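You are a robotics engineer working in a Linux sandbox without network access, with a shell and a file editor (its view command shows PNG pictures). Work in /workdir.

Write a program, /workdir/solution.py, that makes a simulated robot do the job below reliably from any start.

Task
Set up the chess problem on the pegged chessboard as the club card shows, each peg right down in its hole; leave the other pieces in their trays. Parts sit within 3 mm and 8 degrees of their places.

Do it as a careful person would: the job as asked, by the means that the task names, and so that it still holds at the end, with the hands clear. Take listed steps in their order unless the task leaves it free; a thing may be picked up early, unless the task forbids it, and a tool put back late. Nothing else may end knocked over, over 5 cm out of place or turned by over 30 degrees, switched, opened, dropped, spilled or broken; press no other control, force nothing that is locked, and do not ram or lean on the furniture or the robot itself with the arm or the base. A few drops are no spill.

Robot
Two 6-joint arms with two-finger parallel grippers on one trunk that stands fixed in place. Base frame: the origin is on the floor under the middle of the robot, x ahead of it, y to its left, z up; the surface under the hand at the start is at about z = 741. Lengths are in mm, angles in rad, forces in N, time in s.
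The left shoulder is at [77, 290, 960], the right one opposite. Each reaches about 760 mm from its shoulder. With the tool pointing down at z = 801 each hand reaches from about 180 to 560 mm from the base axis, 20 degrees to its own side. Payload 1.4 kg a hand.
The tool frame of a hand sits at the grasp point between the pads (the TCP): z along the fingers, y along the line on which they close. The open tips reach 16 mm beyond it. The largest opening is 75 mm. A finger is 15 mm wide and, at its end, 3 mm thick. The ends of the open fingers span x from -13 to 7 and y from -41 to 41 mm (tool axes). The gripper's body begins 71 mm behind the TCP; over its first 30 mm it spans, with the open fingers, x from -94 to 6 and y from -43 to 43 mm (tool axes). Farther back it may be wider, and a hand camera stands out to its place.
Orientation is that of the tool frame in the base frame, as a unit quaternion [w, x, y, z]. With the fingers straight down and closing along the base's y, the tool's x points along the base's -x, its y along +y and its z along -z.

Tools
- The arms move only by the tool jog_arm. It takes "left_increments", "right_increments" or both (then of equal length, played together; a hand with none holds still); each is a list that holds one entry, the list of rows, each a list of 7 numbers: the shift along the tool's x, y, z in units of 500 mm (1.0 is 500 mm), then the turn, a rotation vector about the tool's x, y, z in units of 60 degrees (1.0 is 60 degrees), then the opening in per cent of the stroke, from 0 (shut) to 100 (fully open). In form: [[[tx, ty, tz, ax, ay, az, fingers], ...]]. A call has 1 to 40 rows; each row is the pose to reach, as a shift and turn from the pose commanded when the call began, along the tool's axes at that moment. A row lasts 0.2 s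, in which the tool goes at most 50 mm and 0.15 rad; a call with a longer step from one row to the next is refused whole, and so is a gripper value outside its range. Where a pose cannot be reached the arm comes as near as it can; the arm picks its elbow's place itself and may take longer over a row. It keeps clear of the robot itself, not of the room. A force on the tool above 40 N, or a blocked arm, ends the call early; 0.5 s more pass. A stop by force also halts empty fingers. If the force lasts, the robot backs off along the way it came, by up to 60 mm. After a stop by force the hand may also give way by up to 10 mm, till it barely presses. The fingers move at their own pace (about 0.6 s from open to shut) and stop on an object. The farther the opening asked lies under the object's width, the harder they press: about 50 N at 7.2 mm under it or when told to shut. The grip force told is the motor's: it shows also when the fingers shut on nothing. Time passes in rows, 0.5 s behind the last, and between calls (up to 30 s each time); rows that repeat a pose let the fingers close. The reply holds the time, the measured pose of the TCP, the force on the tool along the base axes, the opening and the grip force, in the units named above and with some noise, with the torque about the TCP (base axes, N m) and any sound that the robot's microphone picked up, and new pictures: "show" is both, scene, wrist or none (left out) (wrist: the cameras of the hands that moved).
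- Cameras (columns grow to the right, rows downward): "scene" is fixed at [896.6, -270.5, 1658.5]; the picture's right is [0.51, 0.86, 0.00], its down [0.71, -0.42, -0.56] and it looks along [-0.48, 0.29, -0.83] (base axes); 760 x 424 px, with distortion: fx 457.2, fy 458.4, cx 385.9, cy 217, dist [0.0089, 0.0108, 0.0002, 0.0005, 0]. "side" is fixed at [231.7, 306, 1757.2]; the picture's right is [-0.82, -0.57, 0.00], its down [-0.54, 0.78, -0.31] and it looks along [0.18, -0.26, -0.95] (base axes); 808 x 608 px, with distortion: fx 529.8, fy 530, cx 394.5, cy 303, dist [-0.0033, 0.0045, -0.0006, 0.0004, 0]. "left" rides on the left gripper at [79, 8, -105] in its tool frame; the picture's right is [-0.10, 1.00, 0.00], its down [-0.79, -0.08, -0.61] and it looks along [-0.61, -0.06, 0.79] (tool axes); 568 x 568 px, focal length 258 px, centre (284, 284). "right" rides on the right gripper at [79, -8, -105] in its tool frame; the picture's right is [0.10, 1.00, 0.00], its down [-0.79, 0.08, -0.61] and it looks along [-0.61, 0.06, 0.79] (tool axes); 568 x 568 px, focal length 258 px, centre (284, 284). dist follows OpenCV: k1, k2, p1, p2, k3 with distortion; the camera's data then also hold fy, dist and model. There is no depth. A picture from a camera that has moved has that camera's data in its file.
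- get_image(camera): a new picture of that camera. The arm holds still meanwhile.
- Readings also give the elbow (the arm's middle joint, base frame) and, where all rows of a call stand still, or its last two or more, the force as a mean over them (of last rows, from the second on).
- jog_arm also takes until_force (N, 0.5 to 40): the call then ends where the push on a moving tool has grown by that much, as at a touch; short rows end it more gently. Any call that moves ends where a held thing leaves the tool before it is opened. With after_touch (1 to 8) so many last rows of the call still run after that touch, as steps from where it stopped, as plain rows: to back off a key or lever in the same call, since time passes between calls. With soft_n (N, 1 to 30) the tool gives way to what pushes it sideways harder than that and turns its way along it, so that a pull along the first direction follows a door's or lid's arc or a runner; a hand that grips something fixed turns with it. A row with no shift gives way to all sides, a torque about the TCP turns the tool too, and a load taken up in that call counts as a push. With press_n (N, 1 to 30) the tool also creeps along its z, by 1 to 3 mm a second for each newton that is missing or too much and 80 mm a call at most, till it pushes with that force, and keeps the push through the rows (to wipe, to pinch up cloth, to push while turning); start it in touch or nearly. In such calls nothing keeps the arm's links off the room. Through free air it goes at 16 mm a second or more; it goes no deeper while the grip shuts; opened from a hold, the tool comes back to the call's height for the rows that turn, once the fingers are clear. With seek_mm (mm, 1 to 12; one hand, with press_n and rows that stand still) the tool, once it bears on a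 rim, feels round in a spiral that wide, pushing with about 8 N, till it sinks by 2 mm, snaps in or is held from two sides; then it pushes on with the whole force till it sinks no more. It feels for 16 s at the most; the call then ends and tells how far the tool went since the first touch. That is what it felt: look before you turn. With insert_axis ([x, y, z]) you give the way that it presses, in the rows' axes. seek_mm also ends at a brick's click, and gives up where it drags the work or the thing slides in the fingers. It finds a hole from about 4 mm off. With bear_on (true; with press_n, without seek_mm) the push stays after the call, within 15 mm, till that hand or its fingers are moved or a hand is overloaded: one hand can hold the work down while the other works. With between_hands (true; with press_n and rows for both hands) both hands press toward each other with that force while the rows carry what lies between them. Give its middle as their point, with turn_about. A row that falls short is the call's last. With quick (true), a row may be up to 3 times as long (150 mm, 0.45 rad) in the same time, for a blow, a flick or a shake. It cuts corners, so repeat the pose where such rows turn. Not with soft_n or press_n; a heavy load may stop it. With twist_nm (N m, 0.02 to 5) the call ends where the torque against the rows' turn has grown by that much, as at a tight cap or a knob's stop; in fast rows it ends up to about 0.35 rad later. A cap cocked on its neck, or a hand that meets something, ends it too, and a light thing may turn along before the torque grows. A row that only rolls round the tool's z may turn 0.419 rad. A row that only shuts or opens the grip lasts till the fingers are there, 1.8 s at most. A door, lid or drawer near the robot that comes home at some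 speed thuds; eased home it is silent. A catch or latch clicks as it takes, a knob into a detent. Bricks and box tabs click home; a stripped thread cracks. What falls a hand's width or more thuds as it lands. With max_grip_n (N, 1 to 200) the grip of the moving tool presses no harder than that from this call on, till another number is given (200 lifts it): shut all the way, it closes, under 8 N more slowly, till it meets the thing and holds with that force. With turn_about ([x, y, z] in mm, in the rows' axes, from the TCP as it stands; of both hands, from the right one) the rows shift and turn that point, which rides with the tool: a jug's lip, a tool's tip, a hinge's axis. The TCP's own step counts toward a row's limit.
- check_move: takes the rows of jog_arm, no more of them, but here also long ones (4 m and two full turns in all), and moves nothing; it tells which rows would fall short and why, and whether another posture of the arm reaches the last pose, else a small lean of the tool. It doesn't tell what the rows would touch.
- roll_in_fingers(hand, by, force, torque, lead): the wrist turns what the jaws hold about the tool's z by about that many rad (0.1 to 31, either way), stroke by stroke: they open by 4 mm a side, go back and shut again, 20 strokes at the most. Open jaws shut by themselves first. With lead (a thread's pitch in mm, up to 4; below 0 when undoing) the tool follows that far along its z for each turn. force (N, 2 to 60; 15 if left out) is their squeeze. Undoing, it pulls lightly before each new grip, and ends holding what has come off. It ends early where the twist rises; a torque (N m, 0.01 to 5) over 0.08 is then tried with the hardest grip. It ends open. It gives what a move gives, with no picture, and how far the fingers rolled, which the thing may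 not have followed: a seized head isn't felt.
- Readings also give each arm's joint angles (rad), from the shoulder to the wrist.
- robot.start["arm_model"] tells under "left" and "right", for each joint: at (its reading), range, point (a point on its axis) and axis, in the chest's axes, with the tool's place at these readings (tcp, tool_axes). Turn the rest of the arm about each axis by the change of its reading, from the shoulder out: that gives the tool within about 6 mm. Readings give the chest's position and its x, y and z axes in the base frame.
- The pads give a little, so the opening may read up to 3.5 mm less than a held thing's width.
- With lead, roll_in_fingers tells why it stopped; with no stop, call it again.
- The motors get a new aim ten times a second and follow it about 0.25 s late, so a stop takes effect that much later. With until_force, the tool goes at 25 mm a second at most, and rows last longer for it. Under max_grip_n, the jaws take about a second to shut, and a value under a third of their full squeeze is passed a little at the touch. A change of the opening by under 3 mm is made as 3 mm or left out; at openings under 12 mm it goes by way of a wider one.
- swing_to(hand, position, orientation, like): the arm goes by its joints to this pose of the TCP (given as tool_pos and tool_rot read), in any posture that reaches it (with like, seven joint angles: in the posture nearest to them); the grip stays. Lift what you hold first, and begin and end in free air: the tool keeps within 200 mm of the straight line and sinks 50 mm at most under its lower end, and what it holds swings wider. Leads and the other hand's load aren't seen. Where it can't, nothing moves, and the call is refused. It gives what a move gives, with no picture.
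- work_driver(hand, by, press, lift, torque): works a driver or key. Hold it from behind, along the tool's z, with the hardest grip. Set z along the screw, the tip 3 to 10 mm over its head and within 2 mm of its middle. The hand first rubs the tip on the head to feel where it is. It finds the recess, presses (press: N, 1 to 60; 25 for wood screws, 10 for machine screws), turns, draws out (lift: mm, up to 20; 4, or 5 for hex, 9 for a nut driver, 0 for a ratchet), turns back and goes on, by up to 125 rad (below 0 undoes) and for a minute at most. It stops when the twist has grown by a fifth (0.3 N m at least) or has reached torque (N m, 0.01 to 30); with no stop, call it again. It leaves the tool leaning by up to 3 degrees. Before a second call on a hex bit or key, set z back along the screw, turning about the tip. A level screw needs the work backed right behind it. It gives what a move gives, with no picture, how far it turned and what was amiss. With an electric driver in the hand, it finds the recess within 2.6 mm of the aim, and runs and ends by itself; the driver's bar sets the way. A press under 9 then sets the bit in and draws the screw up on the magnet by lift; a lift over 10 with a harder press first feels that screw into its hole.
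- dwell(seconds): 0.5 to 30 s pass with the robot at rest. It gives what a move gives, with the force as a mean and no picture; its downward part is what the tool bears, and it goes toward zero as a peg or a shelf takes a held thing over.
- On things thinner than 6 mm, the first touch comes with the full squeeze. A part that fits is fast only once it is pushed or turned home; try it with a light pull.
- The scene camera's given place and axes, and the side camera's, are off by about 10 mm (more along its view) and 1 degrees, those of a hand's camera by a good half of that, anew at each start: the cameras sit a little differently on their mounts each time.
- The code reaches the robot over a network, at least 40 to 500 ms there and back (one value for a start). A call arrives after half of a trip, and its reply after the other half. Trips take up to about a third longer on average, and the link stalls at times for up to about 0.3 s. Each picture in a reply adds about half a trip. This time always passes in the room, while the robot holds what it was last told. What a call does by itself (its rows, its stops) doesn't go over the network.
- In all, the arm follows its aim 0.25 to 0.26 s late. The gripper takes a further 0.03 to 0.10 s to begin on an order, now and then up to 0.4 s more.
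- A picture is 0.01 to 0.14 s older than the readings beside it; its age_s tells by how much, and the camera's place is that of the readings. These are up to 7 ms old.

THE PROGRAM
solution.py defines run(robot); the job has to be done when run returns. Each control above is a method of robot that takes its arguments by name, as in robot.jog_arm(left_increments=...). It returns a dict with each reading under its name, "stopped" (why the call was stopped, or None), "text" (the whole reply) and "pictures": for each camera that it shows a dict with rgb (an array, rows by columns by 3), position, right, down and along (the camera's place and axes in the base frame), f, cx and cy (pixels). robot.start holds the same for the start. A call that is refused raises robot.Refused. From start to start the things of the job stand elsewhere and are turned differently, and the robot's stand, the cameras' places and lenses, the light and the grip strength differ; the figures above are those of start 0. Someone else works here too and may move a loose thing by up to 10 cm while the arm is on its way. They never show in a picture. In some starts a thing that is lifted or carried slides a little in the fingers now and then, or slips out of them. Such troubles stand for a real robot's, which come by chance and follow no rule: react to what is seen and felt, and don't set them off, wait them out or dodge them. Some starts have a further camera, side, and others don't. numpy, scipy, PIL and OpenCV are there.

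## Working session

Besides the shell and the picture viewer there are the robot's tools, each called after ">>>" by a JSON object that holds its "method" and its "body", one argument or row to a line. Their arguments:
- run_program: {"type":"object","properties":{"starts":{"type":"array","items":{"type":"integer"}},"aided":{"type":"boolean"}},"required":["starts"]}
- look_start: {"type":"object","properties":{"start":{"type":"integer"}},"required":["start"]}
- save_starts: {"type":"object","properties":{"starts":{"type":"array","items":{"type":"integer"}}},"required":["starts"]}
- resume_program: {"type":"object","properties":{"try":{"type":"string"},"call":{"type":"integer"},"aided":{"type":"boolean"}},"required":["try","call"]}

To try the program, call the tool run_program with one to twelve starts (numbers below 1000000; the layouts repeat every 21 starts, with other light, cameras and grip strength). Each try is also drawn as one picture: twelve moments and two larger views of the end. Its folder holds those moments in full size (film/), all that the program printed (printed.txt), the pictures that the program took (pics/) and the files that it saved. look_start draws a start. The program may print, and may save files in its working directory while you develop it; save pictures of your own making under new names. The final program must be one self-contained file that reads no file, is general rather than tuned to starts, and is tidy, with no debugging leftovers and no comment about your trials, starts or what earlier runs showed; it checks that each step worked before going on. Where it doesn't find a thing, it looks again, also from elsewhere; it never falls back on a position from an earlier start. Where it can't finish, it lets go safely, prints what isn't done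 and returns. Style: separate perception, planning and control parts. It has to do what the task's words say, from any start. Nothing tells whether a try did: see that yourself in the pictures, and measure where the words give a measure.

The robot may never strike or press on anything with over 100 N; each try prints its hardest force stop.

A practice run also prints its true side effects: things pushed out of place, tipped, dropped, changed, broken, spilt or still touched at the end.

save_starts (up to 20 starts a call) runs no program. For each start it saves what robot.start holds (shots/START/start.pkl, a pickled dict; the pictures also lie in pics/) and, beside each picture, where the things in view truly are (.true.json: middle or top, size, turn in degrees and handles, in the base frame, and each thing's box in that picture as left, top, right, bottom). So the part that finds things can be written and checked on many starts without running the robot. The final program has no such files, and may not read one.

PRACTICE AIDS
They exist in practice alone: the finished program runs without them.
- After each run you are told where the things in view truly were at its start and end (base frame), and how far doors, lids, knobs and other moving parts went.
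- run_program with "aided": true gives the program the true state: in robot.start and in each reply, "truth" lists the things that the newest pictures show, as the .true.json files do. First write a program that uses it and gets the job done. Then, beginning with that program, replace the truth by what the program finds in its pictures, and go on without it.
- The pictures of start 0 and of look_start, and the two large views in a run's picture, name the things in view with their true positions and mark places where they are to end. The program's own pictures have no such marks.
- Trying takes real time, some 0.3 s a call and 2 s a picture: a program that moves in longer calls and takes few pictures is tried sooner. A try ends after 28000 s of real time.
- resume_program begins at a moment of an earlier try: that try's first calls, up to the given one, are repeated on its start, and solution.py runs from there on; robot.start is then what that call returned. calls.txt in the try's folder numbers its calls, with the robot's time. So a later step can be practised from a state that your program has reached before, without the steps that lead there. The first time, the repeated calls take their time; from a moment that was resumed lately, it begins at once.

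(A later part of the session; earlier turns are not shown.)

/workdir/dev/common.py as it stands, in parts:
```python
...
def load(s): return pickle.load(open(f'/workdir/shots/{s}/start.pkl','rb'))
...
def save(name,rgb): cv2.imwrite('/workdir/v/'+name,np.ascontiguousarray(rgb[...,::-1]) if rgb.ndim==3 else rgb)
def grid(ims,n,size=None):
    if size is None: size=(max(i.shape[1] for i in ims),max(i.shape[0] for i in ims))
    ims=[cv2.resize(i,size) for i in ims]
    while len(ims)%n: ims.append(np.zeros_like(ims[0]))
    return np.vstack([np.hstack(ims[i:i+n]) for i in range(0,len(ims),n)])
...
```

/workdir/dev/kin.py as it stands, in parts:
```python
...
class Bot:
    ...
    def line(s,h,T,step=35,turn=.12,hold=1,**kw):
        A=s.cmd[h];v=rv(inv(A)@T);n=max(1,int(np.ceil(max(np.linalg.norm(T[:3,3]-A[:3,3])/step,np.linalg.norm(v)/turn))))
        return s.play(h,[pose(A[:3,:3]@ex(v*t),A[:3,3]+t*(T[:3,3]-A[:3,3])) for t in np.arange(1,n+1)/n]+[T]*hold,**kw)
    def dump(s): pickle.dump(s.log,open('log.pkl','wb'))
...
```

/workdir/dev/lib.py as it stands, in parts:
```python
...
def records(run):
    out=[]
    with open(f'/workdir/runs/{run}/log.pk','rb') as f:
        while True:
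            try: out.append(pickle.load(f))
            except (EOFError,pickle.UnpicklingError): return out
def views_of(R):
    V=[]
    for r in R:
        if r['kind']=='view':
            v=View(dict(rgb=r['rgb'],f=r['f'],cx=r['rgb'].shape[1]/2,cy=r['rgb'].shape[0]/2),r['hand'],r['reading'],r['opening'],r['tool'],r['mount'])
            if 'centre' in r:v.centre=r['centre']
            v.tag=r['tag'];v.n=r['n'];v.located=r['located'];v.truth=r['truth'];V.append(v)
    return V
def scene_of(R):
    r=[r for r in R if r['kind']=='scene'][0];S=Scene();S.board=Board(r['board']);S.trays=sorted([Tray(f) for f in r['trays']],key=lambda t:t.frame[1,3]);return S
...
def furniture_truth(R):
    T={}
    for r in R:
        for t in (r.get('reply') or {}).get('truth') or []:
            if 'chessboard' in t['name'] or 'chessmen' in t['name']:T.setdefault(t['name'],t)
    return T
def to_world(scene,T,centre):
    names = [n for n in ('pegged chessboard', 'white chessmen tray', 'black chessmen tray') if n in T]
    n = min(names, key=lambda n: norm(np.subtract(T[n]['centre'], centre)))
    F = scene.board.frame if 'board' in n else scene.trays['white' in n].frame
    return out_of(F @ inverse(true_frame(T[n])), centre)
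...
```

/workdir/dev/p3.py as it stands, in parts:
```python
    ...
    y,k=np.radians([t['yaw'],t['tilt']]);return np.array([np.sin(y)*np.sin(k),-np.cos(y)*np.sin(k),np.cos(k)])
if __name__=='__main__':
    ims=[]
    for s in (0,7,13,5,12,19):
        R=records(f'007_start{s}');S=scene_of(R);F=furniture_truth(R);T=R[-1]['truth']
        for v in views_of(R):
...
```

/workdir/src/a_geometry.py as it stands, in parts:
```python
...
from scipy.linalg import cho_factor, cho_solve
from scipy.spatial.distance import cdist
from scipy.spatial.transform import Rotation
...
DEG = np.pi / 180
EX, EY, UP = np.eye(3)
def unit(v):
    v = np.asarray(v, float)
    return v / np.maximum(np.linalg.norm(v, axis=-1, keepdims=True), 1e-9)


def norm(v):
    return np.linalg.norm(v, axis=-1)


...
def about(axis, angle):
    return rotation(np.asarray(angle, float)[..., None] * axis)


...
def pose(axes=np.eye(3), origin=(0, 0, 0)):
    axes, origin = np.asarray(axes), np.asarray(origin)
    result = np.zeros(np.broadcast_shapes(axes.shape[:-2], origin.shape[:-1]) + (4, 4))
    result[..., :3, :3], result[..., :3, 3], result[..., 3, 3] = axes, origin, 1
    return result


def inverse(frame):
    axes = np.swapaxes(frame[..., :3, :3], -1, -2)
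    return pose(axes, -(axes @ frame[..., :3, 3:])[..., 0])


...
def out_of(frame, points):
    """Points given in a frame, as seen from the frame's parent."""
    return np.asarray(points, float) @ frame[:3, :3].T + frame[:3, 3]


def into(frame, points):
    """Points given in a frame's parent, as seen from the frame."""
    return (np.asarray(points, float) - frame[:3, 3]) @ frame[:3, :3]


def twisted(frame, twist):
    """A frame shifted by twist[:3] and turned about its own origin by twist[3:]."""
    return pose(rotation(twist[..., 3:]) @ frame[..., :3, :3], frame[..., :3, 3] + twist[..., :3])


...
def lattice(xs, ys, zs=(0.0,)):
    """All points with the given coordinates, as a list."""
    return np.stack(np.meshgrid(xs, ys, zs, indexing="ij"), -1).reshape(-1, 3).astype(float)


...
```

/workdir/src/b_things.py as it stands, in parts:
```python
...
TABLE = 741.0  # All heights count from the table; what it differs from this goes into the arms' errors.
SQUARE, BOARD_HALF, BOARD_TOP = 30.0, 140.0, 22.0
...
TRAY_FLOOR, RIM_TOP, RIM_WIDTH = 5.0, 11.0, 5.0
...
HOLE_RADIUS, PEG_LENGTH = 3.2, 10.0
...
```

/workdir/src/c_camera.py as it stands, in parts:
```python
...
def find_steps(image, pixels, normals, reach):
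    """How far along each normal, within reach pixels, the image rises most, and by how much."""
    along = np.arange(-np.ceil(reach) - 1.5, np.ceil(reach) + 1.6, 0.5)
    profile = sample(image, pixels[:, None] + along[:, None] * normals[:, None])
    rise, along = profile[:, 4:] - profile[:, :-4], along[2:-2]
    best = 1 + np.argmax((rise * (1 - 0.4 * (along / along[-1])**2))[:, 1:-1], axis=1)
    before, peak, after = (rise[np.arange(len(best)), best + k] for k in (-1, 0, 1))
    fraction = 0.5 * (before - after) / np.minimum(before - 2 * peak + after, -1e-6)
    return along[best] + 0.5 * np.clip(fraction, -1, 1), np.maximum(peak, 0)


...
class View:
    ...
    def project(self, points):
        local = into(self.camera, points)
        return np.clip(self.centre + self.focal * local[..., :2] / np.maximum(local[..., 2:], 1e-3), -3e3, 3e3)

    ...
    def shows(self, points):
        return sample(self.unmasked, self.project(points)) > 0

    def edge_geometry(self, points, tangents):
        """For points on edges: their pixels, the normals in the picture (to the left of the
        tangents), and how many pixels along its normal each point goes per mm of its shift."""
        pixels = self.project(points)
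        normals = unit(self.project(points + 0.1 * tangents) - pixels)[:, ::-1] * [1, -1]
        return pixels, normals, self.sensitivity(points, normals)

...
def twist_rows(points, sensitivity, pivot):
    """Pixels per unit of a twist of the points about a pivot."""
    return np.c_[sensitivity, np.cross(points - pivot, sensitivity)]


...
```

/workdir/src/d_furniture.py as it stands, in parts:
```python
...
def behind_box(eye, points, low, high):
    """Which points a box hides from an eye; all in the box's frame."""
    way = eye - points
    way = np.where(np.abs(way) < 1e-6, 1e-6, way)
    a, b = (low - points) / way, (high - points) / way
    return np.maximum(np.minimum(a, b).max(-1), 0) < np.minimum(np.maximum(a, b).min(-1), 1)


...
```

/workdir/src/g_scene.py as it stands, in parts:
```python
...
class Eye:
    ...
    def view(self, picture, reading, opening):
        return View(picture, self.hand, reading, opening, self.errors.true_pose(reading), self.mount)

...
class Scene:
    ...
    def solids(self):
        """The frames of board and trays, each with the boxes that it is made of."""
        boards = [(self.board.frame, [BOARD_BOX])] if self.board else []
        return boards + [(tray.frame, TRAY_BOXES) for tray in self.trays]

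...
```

View /workdir/v/a.png

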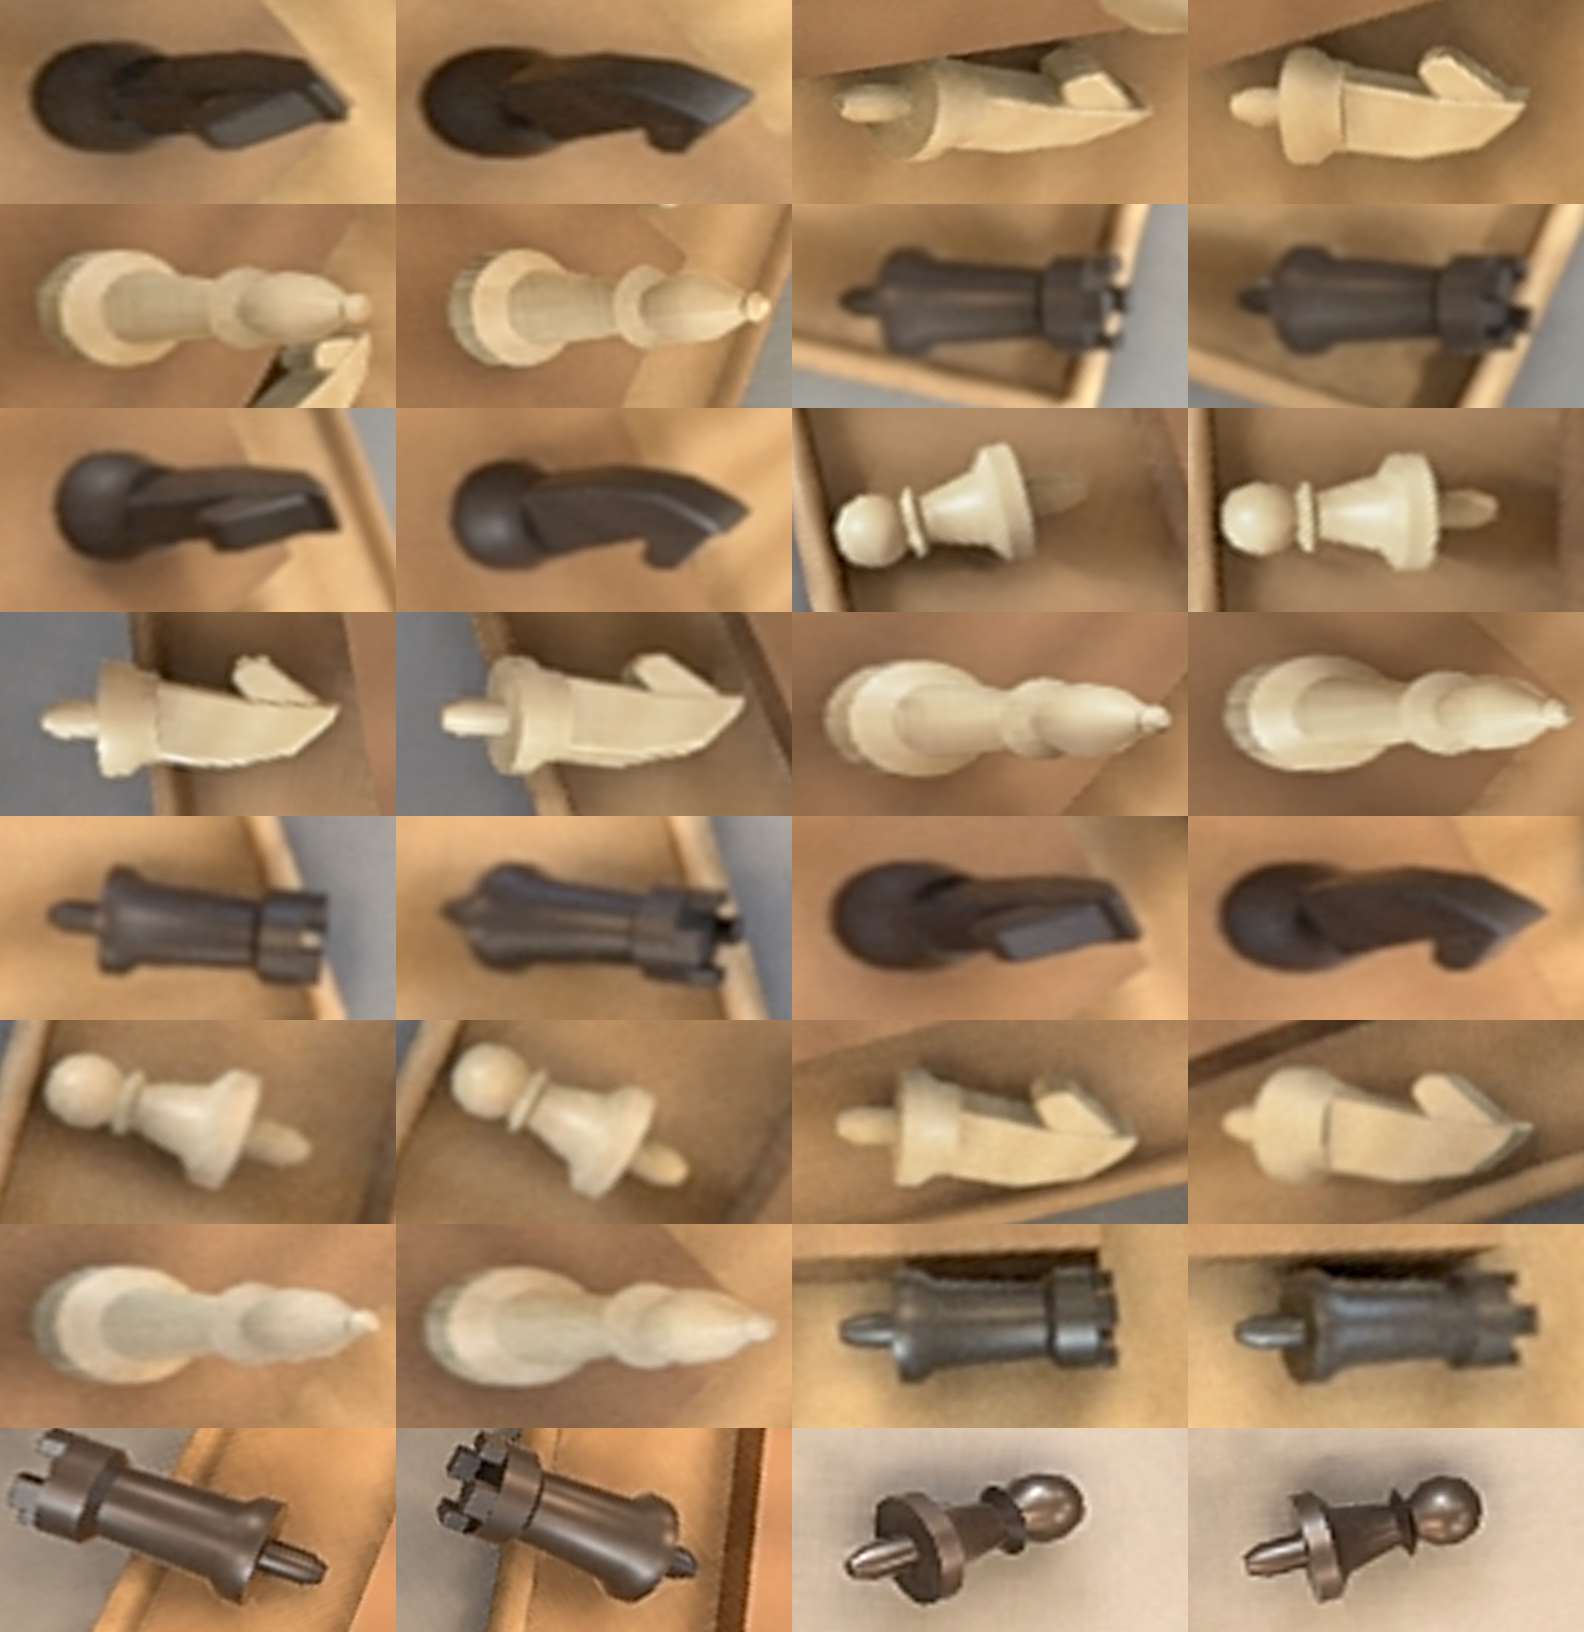

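```bash
cd /workdir && cat >> src/b_things.py <<'E'


def ball_profile(middle, radius, start):
    angles = np.linspace(np.arcsin((start - middle) / radius), 1.4, 9)
    return list(zip(middle + radius * np.sin(angles), radius * np.cos(angles)))


class Shape:
    """A kind of piece. Its frame sits at the peg's tip, with z up its axis. It is turned to a
    profile of (height, radius); slabs of (half thickness, [(height, x)]) are added to that."""

    FOOT = [(0, 1.3), (3.5, 2.9), (10, 2.9), (10.01, 9.5), (14.3, 9.5)]
    CELL = 0.5

    def __init__(self, kind, profile, slabs=()):
        self.kind, self.profile, self.round = kind, np.array(self.FOOT + profile, float), not slabs
        edges = np.diff(self.profile, axis=0)
        hollow = 1 + np.flatnonzero(edges[:-1, 0] * edges[1:, 1] > edges[:-1, 1] * edges[1:, 0])
        circle = about(UP, np.arange(28) * np.pi / 14)[:, :, 0] * 1.004
        self.parts = [np.vstack([radius * circle + height * UP for height, radius in self.profile[first:last + 1]])
                      for first, last in zip(np.r_[0, hollow], np.r_[hollow, len(edges)])]
        self.parts += [np.array([[x, y, height] for height, x in outline for y in (-half, half)], float)
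                       for half, outline in slabs]
        self.corners = np.vstack(self.parts)
        self.firsts = np.cumsum([0] + [len(part) for part in self.parts])
        self.length = self.corners[:, 2].max()

    @cached_property
    def _faces(self):
        return [np.unique(ConvexHull(part).equations.round(4), axis=0) for part in self.parts]

    def contains(self, points):
        return np.any([(points @ faces[:, :3].T + faces[:, 3]).max(-1) < 0 for faces in self._faces], axis=0)

    @cached_property
    def filling(self):
        """Points a millimetre apart all through the piece."""
        points = lattice(np.arange(-11, 12), np.arange(-10, 11), np.arange(0.5, self.length))
        return points[self.contains(points)]

    @cached_property
    def balls(self):
        """Balls along the axis that hold the piece."""
        heights = np.linspace(3, self.length - 3, int(self.length / 6))
        return np.array([[0, 0, height, 1 + norm(self.filling[np.abs(self.filling[:, 2] - height) < 3, :2]).max()]
                         for height in heights])

    @cached_property
    def _distances(self):
        outside = np.ones((31, 31, int(self.length) + 8), bool)
        outside[tuple((self.filling + [15, 15, 3.5]).round().astype(int).T)] = False
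        return np.where(outside, ndimage.distance_transform_edt(outside) - 0.4,
                        0.6 - ndimage.distance_transform_edt(~outside))

    def gap(self, points):
        """How far points lie outside the piece; below zero inside it."""
        cells = points + [15, 15, 3.5]
        inner = np.clip(cells, 0, np.array(self._distances.shape) - 1)
        gap = norm(cells - inner)
        near = gap < 20
        gap[near] += ndimage.map_coordinates(self._distances, inner[near].T, order=1)
        gap[~near] += 4
        return gap


SHAPES = {shape.kind: shape for shape in (
    Shape("king", [(16, 7.7), (40, 4.7), (42, 7.5), (44, 4.7), (55, 7.3), (57, 4), (57.3, 1.5), (61.5, 1.5),
                   (61.6, 3.2), (65.4, 3.2), (65.5, 1.5), (69, 1.5)]),
    Shape("queen", [(16, 7.7), (39, 4.4), (41, 7), (43, 4), (55, 7.8), (56, 4)] + ball_profile(57.6, 2.5, 56.4)),
    Shape("bishop", [(16, 7.5), (34, 4.2), (35.5, 6.6), (37, 3.6), (39, 5.2), (42, 5.8), (45, 4.8)]
          + ball_profile(51.2, 2.0, 49.9)),
    Shape("rook", [(16, 7.7), (35, 6.0), (36, 7.6), (42.5, 7.6), (46, 7.0)]),
    Shape("pawn", [(16, 7.3), (26, 4.0), (27.3, 5.8)] + ball_profile(33.4, 5.9, 28.6)),
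    Shape("knight", [(16, 7.9), (19.3, 7.3)],
          [(4.0, [(19.3, 5.5), (49, 1.5), (49, 0), (41.5, -6), (31, -8.2), (19.3, -6.5)]),
           (3.4, [(46, 2.5), (36.5, 10.5), (33, 9), (32.7, 5.8), (39, 1)])]))}
E
sed -i 's/^from scipy.spatial.distance import cdist/from scipy.spatial import ConvexHull\nfrom scipy.spatial.distance import cdist/' src/a_geometry.py
sed -i '/^    CELL = 0.5$/d' src/b_things.py
python - <<'E'
p='/workdir/src/c_camera.py';s=open(p).read()
s=s.replace('''    """How far along each normal, within reach pixels, the image rises most, and by how much."""''','''    """How far along each normal, within reach pixels, the image rises most (or, if it has
    colours, changes most), and by how much."""''')
s=s.replace('''along[2:-2]
    best =''','''along[2:-2]
    rise = norm(rise) if rise.ndim == 3 else rise
    best =''')
open(p,'w').write(s)
p='/workdir/src/g_scene.py';s=open(p).read()
s+='''
    def hides(self, eye, points):
        """Which points lie behind or in the board or a tray."""
        hidden = np.zeros(len(points), bool)
        for frame, boxes in self.solids():
            local = into(frame, points)
            if len(points) and np.abs(local[0]).max() < 230:
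                low, high = np.swapaxes(boxes, 0, 1)[:, :, None]
                hidden |= behind_box(into(frame, eye), local, low + 0.4, high - 0.4).any(0)
        return hidden
'''
open(p,'w').write(s)
E
cat > src/e_pieces.py <<'E'
# ======================================================================================
# Perception: the pieces.
# ======================================================================================

UNKNOWN, CLOTH, WOOD, RACK, SHADE, BORDER, DARK_SQUARE, LIGHT_SQUARE = range(8)


def surfaces(view, scene):
    """For each pixel, the number of the face of table, tray or board that it would show if there
    were no pieces; and what each face is made of."""
    height, width = view.rgb.shape[:2]
    rays = view.rays(lattice(np.arange(height), np.arange(width))[:, 1::-1]).astype(np.float32)
    depth = (TABLE - view.eye[2]) / np.minimum(rays[:, 2], -1e-3)
    spot = view.eye + depth[:, None] * rays - scene.board.frame[:3, 3]
    faces = ((np.abs(spot[:, 0] + 100) < 290) & (np.abs(spot[:, 1]) < 560)).astype(np.uint8)
    materials = [UNKNOWN, CLOTH, DARK_SQUARE, LIGHT_SQUARE]
    for frame, boxes in scene.solids():
        eye, ways = into(frame, view.eye), rays @ frame[:3, :3] + 1e-9
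        close = np.flatnonzero(np.abs(eye + ways * ((RIM_TOP - eye[2]) / ways[:, 2:])).max(1) < 230)
        for number, (low, high) in enumerate(boxes):
            a, b = ((low - eye) / ways[close]).T, ((high - eye) / ways[close]).T
            entries = np.minimum(a, b)
            entry = np.maximum(np.maximum(*entries[:2]), entries[2])
            hit = (entry > 0) & (entry < np.minimum(np.maximum(a, b).min(0), depth[close]))
            pixels, side = close[hit], entries[:, hit].argmax(0)
            depth[pixels], faces[pixels] = entry[hit], len(materials) + side
            materials += [SHADE, SHADE, BORDER if len(boxes) == 1 else RACK if number == 1 else WOOD]
            if len(boxes) == 1:
                place = (eye + ways[pixels] * depth[pixels, None])[:, :2] / SQUARE
                square = np.where(norm(place % 1 - 0.5) * SQUARE < HOLE_RADIUS + 1, 0, 2 + np.floor(place).sum(1) % 2)
                faces[pixels] = np.where(np.abs(place).max(1) < 4, square, faces[pixels])
    return faces.reshape(height, width) * view.unmasked, np.array(materials)


def backdrop(view, scene):
    """For each pixel: what lies behind it, and the logarithm of its colour over that thing's."""
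    faces, materials = surfaces(view, scene)
    colours = np.log(cv2.GaussianBlur(view.colour, (0, 0), 0.7) + 12)
    contrast = np.zeros_like(colours)
    for face in np.flatnonzero(np.bincount(faces.ravel())[1:]) + 1:
        shown = faces == face
        contrast[shown] = colours[shown] - np.median(colours[shown][::3], axis=0)
    lighting = cv2.medianBlur(np.clip(128.5 + 150 * contrast[::4, ::4], 0, 255).astype(np.uint8), 35)
    lighting = (cv2.resize(lighting, faces.shape[::-1]).astype(np.float32) - 128) / 150
    return materials[faces], contrast - lighting


@dataclass(eq=False)
class Piece:
    colour: str
    shape: Shape
    frame: np.ndarray

    def __str__(self):
        return f"{self.colour} {self.shape.kind}"

    @property
    def axis(self):
        return self.frame[:3, 2]

    @property
    def middle(self):
        return self.at(self.shape.length / 2)

    def at(self, height):
        return self.frame[:3, 3] + height * self.axis

    def gap(self, points):
        return self.shape.gap(into(self.frame, points))

    def _hulls(self, view):
        corners = out_of(self.frame, self.shape.corners)
        pixels, firsts = view.project(corners).astype(np.float32), self.shape.firsts
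        return corners, pixels, [a + cv2.convexHull(pixels[a:b], returnPoints=False)[:, 0]
                                 for a, b in zip(firsts, firsts[1:])]

    def paint(self, view, image, value):
        """Fills the piece's silhouette in an image of the view."""
        _, pixels, hulls = self._hulls(view)
        if into(view.camera, self.middle)[2] > 40:
            for hull in hulls:
                cv2.fillConvexPoly(image, np.round(8 * pixels[hull]).astype(np.int32), value, shift=3)
        return image

    def outline(self, view):
        """Points spread evenly over the piece's outline in a view, and the tangents there."""
        corners, pixels, hulls = self._hulls(view)
        starts, ends = np.concatenate(hulls), np.concatenate([np.roll(hull, -1) for hull in hulls])
        pixels = (pixels - pixels.min(0)) * (250 / max(np.ptp(pixels, axis=0).max(), 1)) + 5
        ways = pixels[ends] - pixels[starts]
        run = np.r_[0, np.cumsum(norm(ways))]
        share, edge = np.modf(np.interp(np.arange(2, run[-1], 6), run, np.arange(len(run))))
        edge, share = edge.astype(int), share[:, None]
        filled = np.zeros((261, 261), np.uint8)
        for hull in hulls:
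            cv2.fillConvexPoly(filled, np.round(8 * pixels[hull]).astype(np.int32), 1, shift=3)
        beside = pixels[starts[edge]] + share * ways[edge] + 3.5 * unit(ways[edge])[:, ::-1] * [1, -1]
        free = filled[tuple(np.round(beside).astype(int).T[::-1])] == 0
        first, last = corners[starts[edge[free]]], corners[ends[edge[free]]]
        return first + share[free] * (last - first), unit(last - first)
E
cd dev && cat > p4.py <<'E'
"bootstrap labels: fit pieces from truth centres with a crude evidence"
from lib import *
def crude(v,S):
    m,L=backdrop(v,S);c=L[...,2]-L[...,0];l=L[...,1]
    w=np.where(m==CLOTH,L[...,0]-.7*c-.35,c+.5*l-.2)/.12;b=(-L[...,0]+np.where(m==CLOTH,.15,.7*c)-.65)/.25
    return m,L,{k:(np.clip(e,-1,1)*(m>0)).astype('f4') for k,e in (('white',w),('black',b))}
def fit(p,V,S,stages):
    for reach,fine in stages:
        A=np.diag([.3]*3+[100]*3);g=np.zeros(6);q=[]
        for v in V:
            P,T=p.outline(v);k=v.shows(P)&~S.hides(v.eye,P);P,T=P[k],T[k]
            if len(P)<5:continue
            px,n,se=v.edge_geometry(P,T);m,r=find_steps(v.colour if fine else v.neg[p.colour],px,n,reach)
            w=np.clip(r/(30 if fine else 1),0,1)/(1+(3*m/reach)**2);J=twist_rows(P,se,p.middle);A=A+J.T@(J*w[:,None]);g+=J.T@(w*m);q+=list(np.clip(r/20,0,1)*np.exp(-m**2))
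        if p.shape.round:A[3:,3:]+=1e7*np.outer(p.axis,p.axis)
        d=np.linalg.solve(A,g);M=pose(origin=[0,0,p.shape.length/2]);p.frame=twisted(p.frame@M,d)@inverse(M)
    return np.mean(q)
if __name__=='__main__':
  out={};ims=[]
  for s in (0,7,13,5,12,19):
    R=records(f'007_start{s}');S=scene_of(R);F=furniture_truth(R);T=R[-1]['truth'];V=[v for v in views_of(R) if v.located and v.tag not in('over','card')]
    t0=time.time()
    for v in V:v.neg={k:-e for k,e in crude(v,S)[2].items()}
    print((time.time()-t0)/len(V));out[s]=[]
    for k,t in T.items():
        if ' pegged' not in k:continue
        col,_,kind=t['name'].split();c=to_world(S,F,t['centre']);W=sorted([v for v in V if v.shows(c[None])[0] and norm(v.eye-c)<330],key=lambda v:norm(v.eye-c))[:7]
        if len(W)<3:continue
        H=[]
        for yaw in (range(0,360,30) if t['tilt']>30 else [0]):
            for roll in ((90,270) if t['tilt']>30 else range(0,360,45)) if kind=='knight' else [0]:
                Rm=about(UP,yaw*DEG)@about(EY,t['tilt']*DEG)@about(UP,roll*DEG);p=Piece(col,SHAPES[kind],pose(Rm,c-Rm[:,2]*t['size'][2]/2))
                H.append((fit(p,W[:4],S,[(7,0),(6,0),(4,0),(3,0),(2,1),(2,1)]),p))
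        H.sort(key=lambda h:-h[0]);p=H[0][1];q=fit(p,W,S,[(2,0),(2,1),(2,1),(2,1)]);out[s].append((col,kind,p.frame,[v.n for v in W],q))
        print(col[0]+kind[:2],round(q,2),(p.middle-c).round(1),round(np.degrees(np.arccos(p.axis[2]))-t['tilt']),end=' | ')
    print()
  pickle.dump(out,open('p4.pkl','wb'))
E
time python p4.py
```

```text
0.2554810472897121
wki 0.75 [ 0.3  0.7 -0.1] 0 | wpa 0.76 [0.  0.8 0.1] 0 | wkn 0.65 [ 0.7  1.1 -0.9] 2 | wqu 0.74 [-0.5  0.  -0.7] 0 | bpa 0.69 [ 0.3  0.6 -0.4] 0 | bro 0.53 [-1.1 -0.2  0.8] 1 | bki 0.66 [-1.4 -0.3  0.3] 0 | bpa 0.68 [ 0.3  0.1 -0.1] 0 | bqu 0.66 [-0.8 -0.2 -0.2] 0 | bkn 0.66 [-0.4 -0.4 -1.3] 0 | wro 0.64 [0.1 0.7 0.7] 2 | wbi 0.67 [0.1 0.7 0.1] 0 | 
0.25077353754351217
wki 0.8 [0.1 1.3 0.6] 0 | wpa 0.69 [-0.1  0.6  0.6] 0 | wkn 0.67 [-0.7 -0.8  1.1] 0 | wqu 0.74 [-0.1 -0.4  0.2] -1 | bpa 0.73 [-0.4  1.2  0.4] 1 | bro 0.64 [-0.5  0.9  0.8] 0 | bki 0.66 [0.8 0.2 0.4] 0 | bpa 0.72 [-0.7  0.5  0.8] 1 | bqu 0.76 [-0.8  0.5 -0.9] 1 | bkn 0.71 [-1.   0.3 -0.9] 1 | wro 0.62 [-0.5  0.5  0.3] 2 | wbi 0.67 [0.4 0.5 0.9] 1 | 
0.24274833500385284
wki 0.79 [ 0.8 -0.6  1.4] 0 | wpa 0.68 [ 0.7 -1.1  1. ] 0 | wkn 0.73 [ 0.8 -0.9  1.1] 0 | wqu 0.7 [1.4 0.5 0.3] -1 | bpa 0.7 [-0.3 -1.2  1.1] 0 | bro 0.7 [ 0.1 -1.1  1.1] 0 | bki 0.67 [0.3 0.2 0.5] 0 | bpa 0.71 [ 0.7 -0.7  1.1] 0 | bqu 0.68 [ 0.1 -0.4 -0.7] 0 | wro 0.56 [-0.1 -0.2  0.7] 1 | bkn 0.71 [-0.2 -0.4 -0.8] 0 | wbi 0.64 [-0.1 -0.2  1.2] 0 | 
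0.23418264729636057
bpa 0.77 [-1.2  0.2 -0.1] 0 | bro 0.69 [ 0.4 -0.1  0.4] -1 | bki 0.7 [ 0.3 -0.2  0.6] 0 | bpa 0.79 [-1.  -0.1  0.1] 0 | bqu 0.75 [-0.1  0.2  0.1] 1 | bkn 0.7 [-0.2 -0.4 -1.5] 0 | 
0.2182362675666809
bpa 0.73 [-0.2 -0.1  0.1] 0 | bro 0.63 [ 0.6 -0.2  0.2] 0 | bki 0.67 [ 0.2 -0.3  1. ] -1 | bpa 0.67 [ 0.4 -0.4  1.2] -2 | bqu 0.72 [ 0.4 -0.1 -0.5] 0 | bkn 0.66 [ 0.4 -0.2 -1.7] 1 | 
0.23016276955604553
bpa 0.7 [-0.3  0.8 -0.1] 0 | bro 0.65 [ 0.6 -0.5  0.3] -1 | bki 0.59 [1.1 0.4 1.1] 1 | bpa 0.66 [-2.1 -0.5  0.8] 1 | bqu 0.61 [-0.1  0.2 -0.2] 0 | bkn 0.75 [ 0.9  0.4 -1.3] 0 | 
real	0m44.731s
user	1m9.908s
sys	0m1.175s
```

```bash
cd /workdir/dev && ls ../src && cat > p5.py <<'E'
from p4 import *
O=pickle.load(open('p4.pkl','rb'));pts={k:[] for k in SHAPES};D=[]
for s,PP in O.items():
    R=records(f'007_start{s}');S=scene_of(R);V={v.n:v for v in views_of(R) if v.located and v.tag not in('over','card')}
    P=[Piece(c,SHAPES[k],f) for c,k,f,_,_ in PP]
    for p,(_,k,_,ns,_) in zip(P,PP):
        fit(p,[V[n] for n in ns],S,[(2,1)]*3)
        for n in ns:
            v=V[n];X,T=p.outline(v);kp=v.shows(X)&~S.hides(v.eye,X);X,T=X[kp],T[kp];d=unit(v.eye-p.middle)
            if len(X)<5 or abs(d@p.axis)>(.55 if k!='bishop' else .82) or (k=='knight' and abs(d@p.frame[:3,1])<.8):continue
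            px,nr,se=v.edge_geometry(X,T);m,r=find_steps(v.colour,px,nr,2);Y=into(p.frame,X+se*(m/norm(se)**2)[:,None])[r>20]
            pts[k].append(np.c_[Y[:,2],Y[:,0] if k=='knight' else norm(Y[:,:2]),np.full(len(Y),p.colour=='white')])
    if len(sys.argv)>1:
      for v in V.values():
        m,L=backdrop(v,S);lab=np.zeros(m.shape,'u1')
        for p in P:p.paint(v,lab,1+(p.colour=='black'))
        sure=cv2.erode(lab,np.ones((3,3),'u1'))==cv2.dilate(lab,np.ones((3,3),'u1'));near=cv2.dilate(lab,np.ones((41,41),'u1'))>0
        k=sure&near&(m>0)&(np.random.rand(*m.shape)<.25);D.append(np.c_[L[k],m[k],lab[k],np.full(k.sum(),s)])
if D:np.save('p5.npy',np.vstack(D))
ims=[]
for k,sh in SHAPES.items():
    z=11;im=np.full((290,800,3),255,'u1');y0=145 if k=='knight' else 270;zy=z if k=='knight' else 2*z
    for x in range(0,72):cv2.line(im,(20+x*z,0),(20+x*z,290),(190,)*3 if x%5==0 else (240,)*3)
    for y in range(-12,13):cv2.line(im,(0,y0-y*zy),(800,y0-y*zy),(190,)*3 if y%5==0 else (240,)*3)
    for x in range(0,72,5):cv2.putText(im,str(x),(20+x*z,287),0,.4,(0,0,0))
    for a,b,w in np.vstack(pts[k]):cv2.circle(im,(int(20+a*z),int(y0-b*zy)),1,(230,0,0) if w else (0,0,200),-1)
    cv2.polylines(im,[np.c_[20+sh.profile[:,0]*z,y0-sh.profile[:,1]*zy].astype('i4')],False,(0,200,0),1)
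    if k=='knight':
        for q in sh.parts[-2:]:cv2.polylines(im,[np.c_[20+q[::2,2]*z,y0-q[::2,0]*zy].astype('i4')],True,(0,200,0),1)
    cv2.putText(im,k,(700,20),0,.6,(0,0,0));ims.append(im)
save('a.png',grid(ims,2))
E
python p5.py 1
```

```text
a_geometry.py
b_things.py
c_camera.py
d_furniture.py
e_pieces.py
g_scene.py
h_clearance.py
i_paths.py
k_arm.py
l_job.py
```

View /workdir/v/a.png

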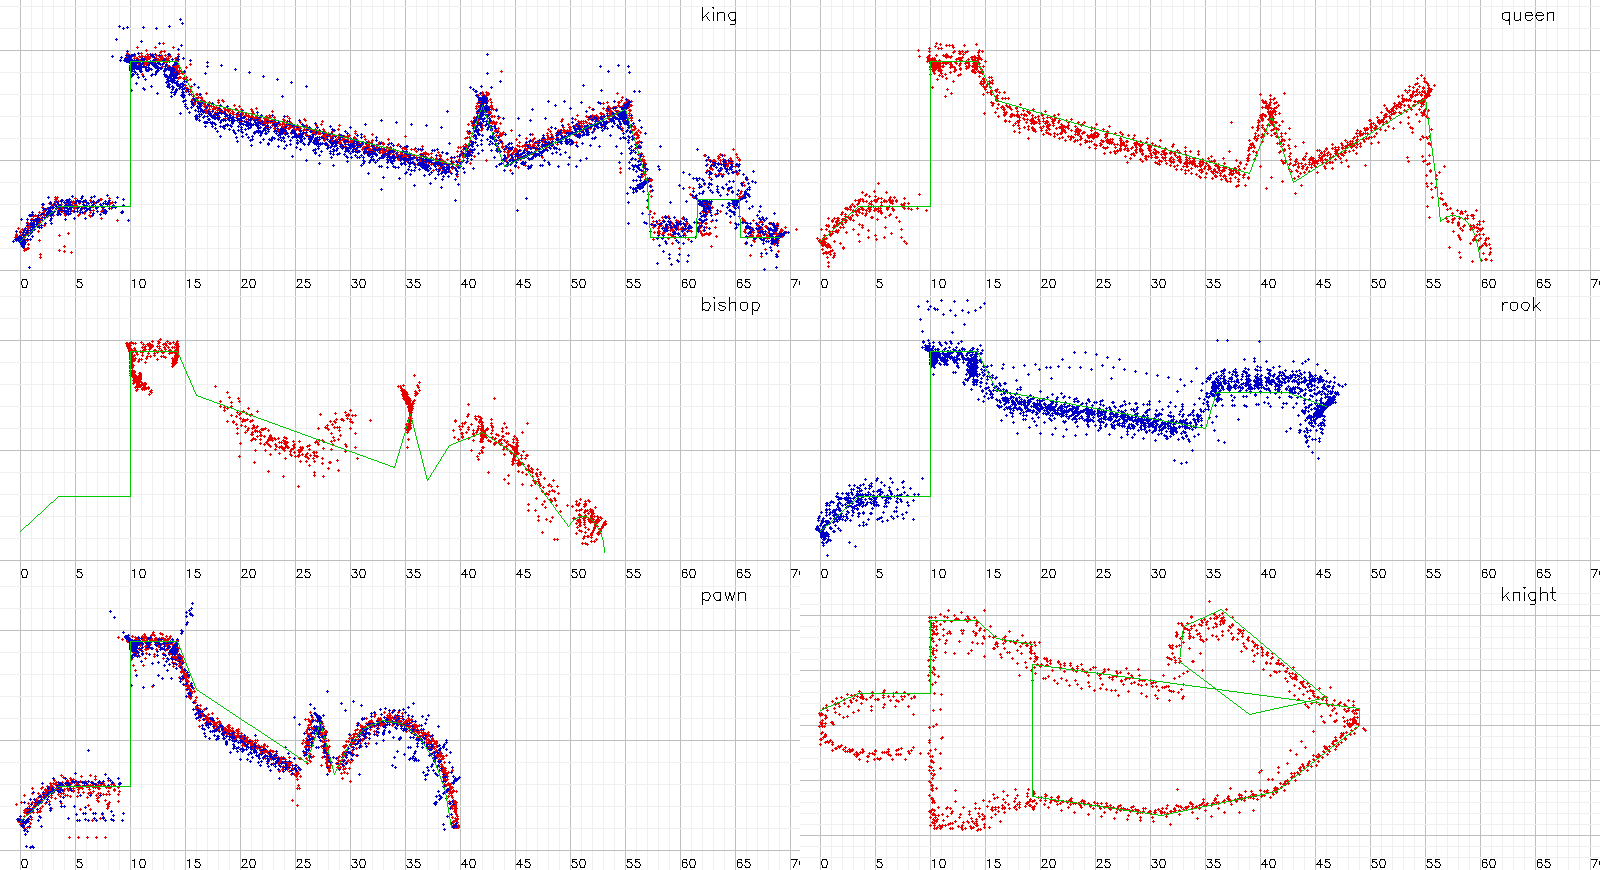

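```bash
cd /workdir && python - <<'E'
p='src/b_things.py';s=open(p).read()
s=s.replace("FOOT = [(0, 1.3), (3.5, 2.9), (10, 2.9), (10.01, 9.5), (14.3, 9.5)]","FOOT = [(0, 1.4), (3, 2.9), (10, 2.9), (10.01, 9.5), (14, 9.5)]")
s=s[:s.index("SHAPES = ")]+'''SHAPES = {shape.kind: shape for shape in (
    Shape("king", [(16, 7.4), (40, 4.6), (42, 7.5), (44, 4.8), (55, 7.3), (57, 3), (57.2, 1.8), (62, 1.8),
                   (62.1, 3.4), (65.5, 3.4), (65.6, 1.8), (69, 1.8)]),
    Shape("queen", [(16, 7.3), (39, 4.1), (40.7, 7.2), (42.7, 4.2), (54.8, 8.1), (55.7, 3)]
          + ball_profile(57.8, 2.4, 56.3)),
    Shape("bishop", [(16, 7.0), (33, 3.8), (34.7, 6.8), (36.5, 3.8), (39, 5.5), (41.5, 6.0), (45, 4.8)]
          + ball_profile(51.2, 2.0, 49.9)),
    Shape("rook", [(16, 7.4), (34, 5.8), (35.5, 8.1), (42.5, 8.1), (45.8, 7.7)]),
    Shape("pawn", [(16, 6.5), (25.3, 3.6), (26.8, 5.8)] + ball_profile(33.4, 6.0, 28.3)),
    Shape("knight", [(16, 7.6), (19.3, 7.0)],
          [(4.0, [(19.3, 5.2), (48.8, 1.0), (48.8, 0), (41, -6), (31, -8), (19.3, -6.4)]),
           (3.4, [(45, 2.2), (36, 9.8), (33, 8.6), (32.3, 5.5), (38, 1)])]))}
'''
open(p,'w').write(s)
E
cd dev && cat > p6.py <<'E'
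from lib import *
D=np.load('p5.npy');ims=[]
for m,name in ((CLOTH,'cloth'),(WOOD,'wood'),(RACK,'rack'),(SHADE,'shade')):
    d=D[D[:,3]==m];im=np.full((400,400,3),255,'u1')
    for lab,col in ((0,(0,160,0)),(1,(255,0,0)),(2,(0,0,255))):
        e=d[d[:,4]==lab];e=e[np.random.permutation(len(e))[:5000]]
        im[np.clip(260-(e[:,2]-e[:,0])*230,0,399).astype(int),np.clip(250+e[:,1]*140,0,399).astype(int)]=col
    for k in range(-3,4):cv2.line(im,(250+70*k,0),(250+70*k,399),(150,)*3);cv2.line(im,(0,260-115*k),(399,260-115*k),(150,)*3)
    cv2.putText(im,name,(5,15),0,.5,(0,0,0));ims.append(im)
    for lab in (1,2):
        X=np.c_[d[:,1],d[:,2]-d[:,0],2*d[:,1]-d[:,0]-d[:,2],np.ones(len(d))];y=d[:,4]==lab;sw=np.where(y,.35/y.mean(),.65/(1-y.mean()));w=np.zeros(4)
        for it in range(25):
            p=1/(1+np.exp(-np.clip(X@w,-30,30)));reg=np.diag([1,1,3,0])*len(d)*1e-4;w+=np.linalg.solve(X.T@(X*(sw*p*(1-p))[:,None])+reg+1e-6*np.eye(4),X.T@(sw*(y-p))-reg@w)
        e=X@w>0;print(name,lab,w,y.sum(),'hit',[round(e[y&(d[:,5]==s)].mean().item(),2) for s in np.unique(d[y,5])],'false',round(e[~y].mean(),3))
save('a.png',grid(ims,4))
E
python p6.py
```

```text
cloth 1 [ 12.01 -15.76   2.99  -4.49] 1869 hit [0.98, 0.98, 0.92] false 0.008
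cloth 2 [-11.41   2.62  -3.72  -4.25] 6191 hit [0.94, 0.92, 0.87, 0.91, 0.88, 0.94] false 0.028
wood 1 [ 4.41 11.92 13.8  -2.03] 32257 hit [0.78, 0.84, 0.9] false 0.014
wood 2 [-7.77 12.76 -1.9  -5.81] 32893 hit [0.97, 0.98, 0.95, 0.97, 0.96, 0.99] false 0.009
rack 1 [10.23 11.22 12.25 -2.87] 17550 hit [0.93, 0.89, 0.95] false 0.005
rack 2 [-10.92  12.51  -0.62  -4.8 ] 36856 hit [0.98, 0.99, 0.96, 0.99, 0.97, 0.97] false 0.002
shade 1 [ 5.61  4.54  2.8  -2.63] 1042 hit [0.68, 0.88, 0.89] false 0.057
shade 2 [-5.16 15.03  0.6  -3.28] 2087 hit [0.69, 1.0, 0.74, 0.84, 0.93, 0.9] false 0.033
```

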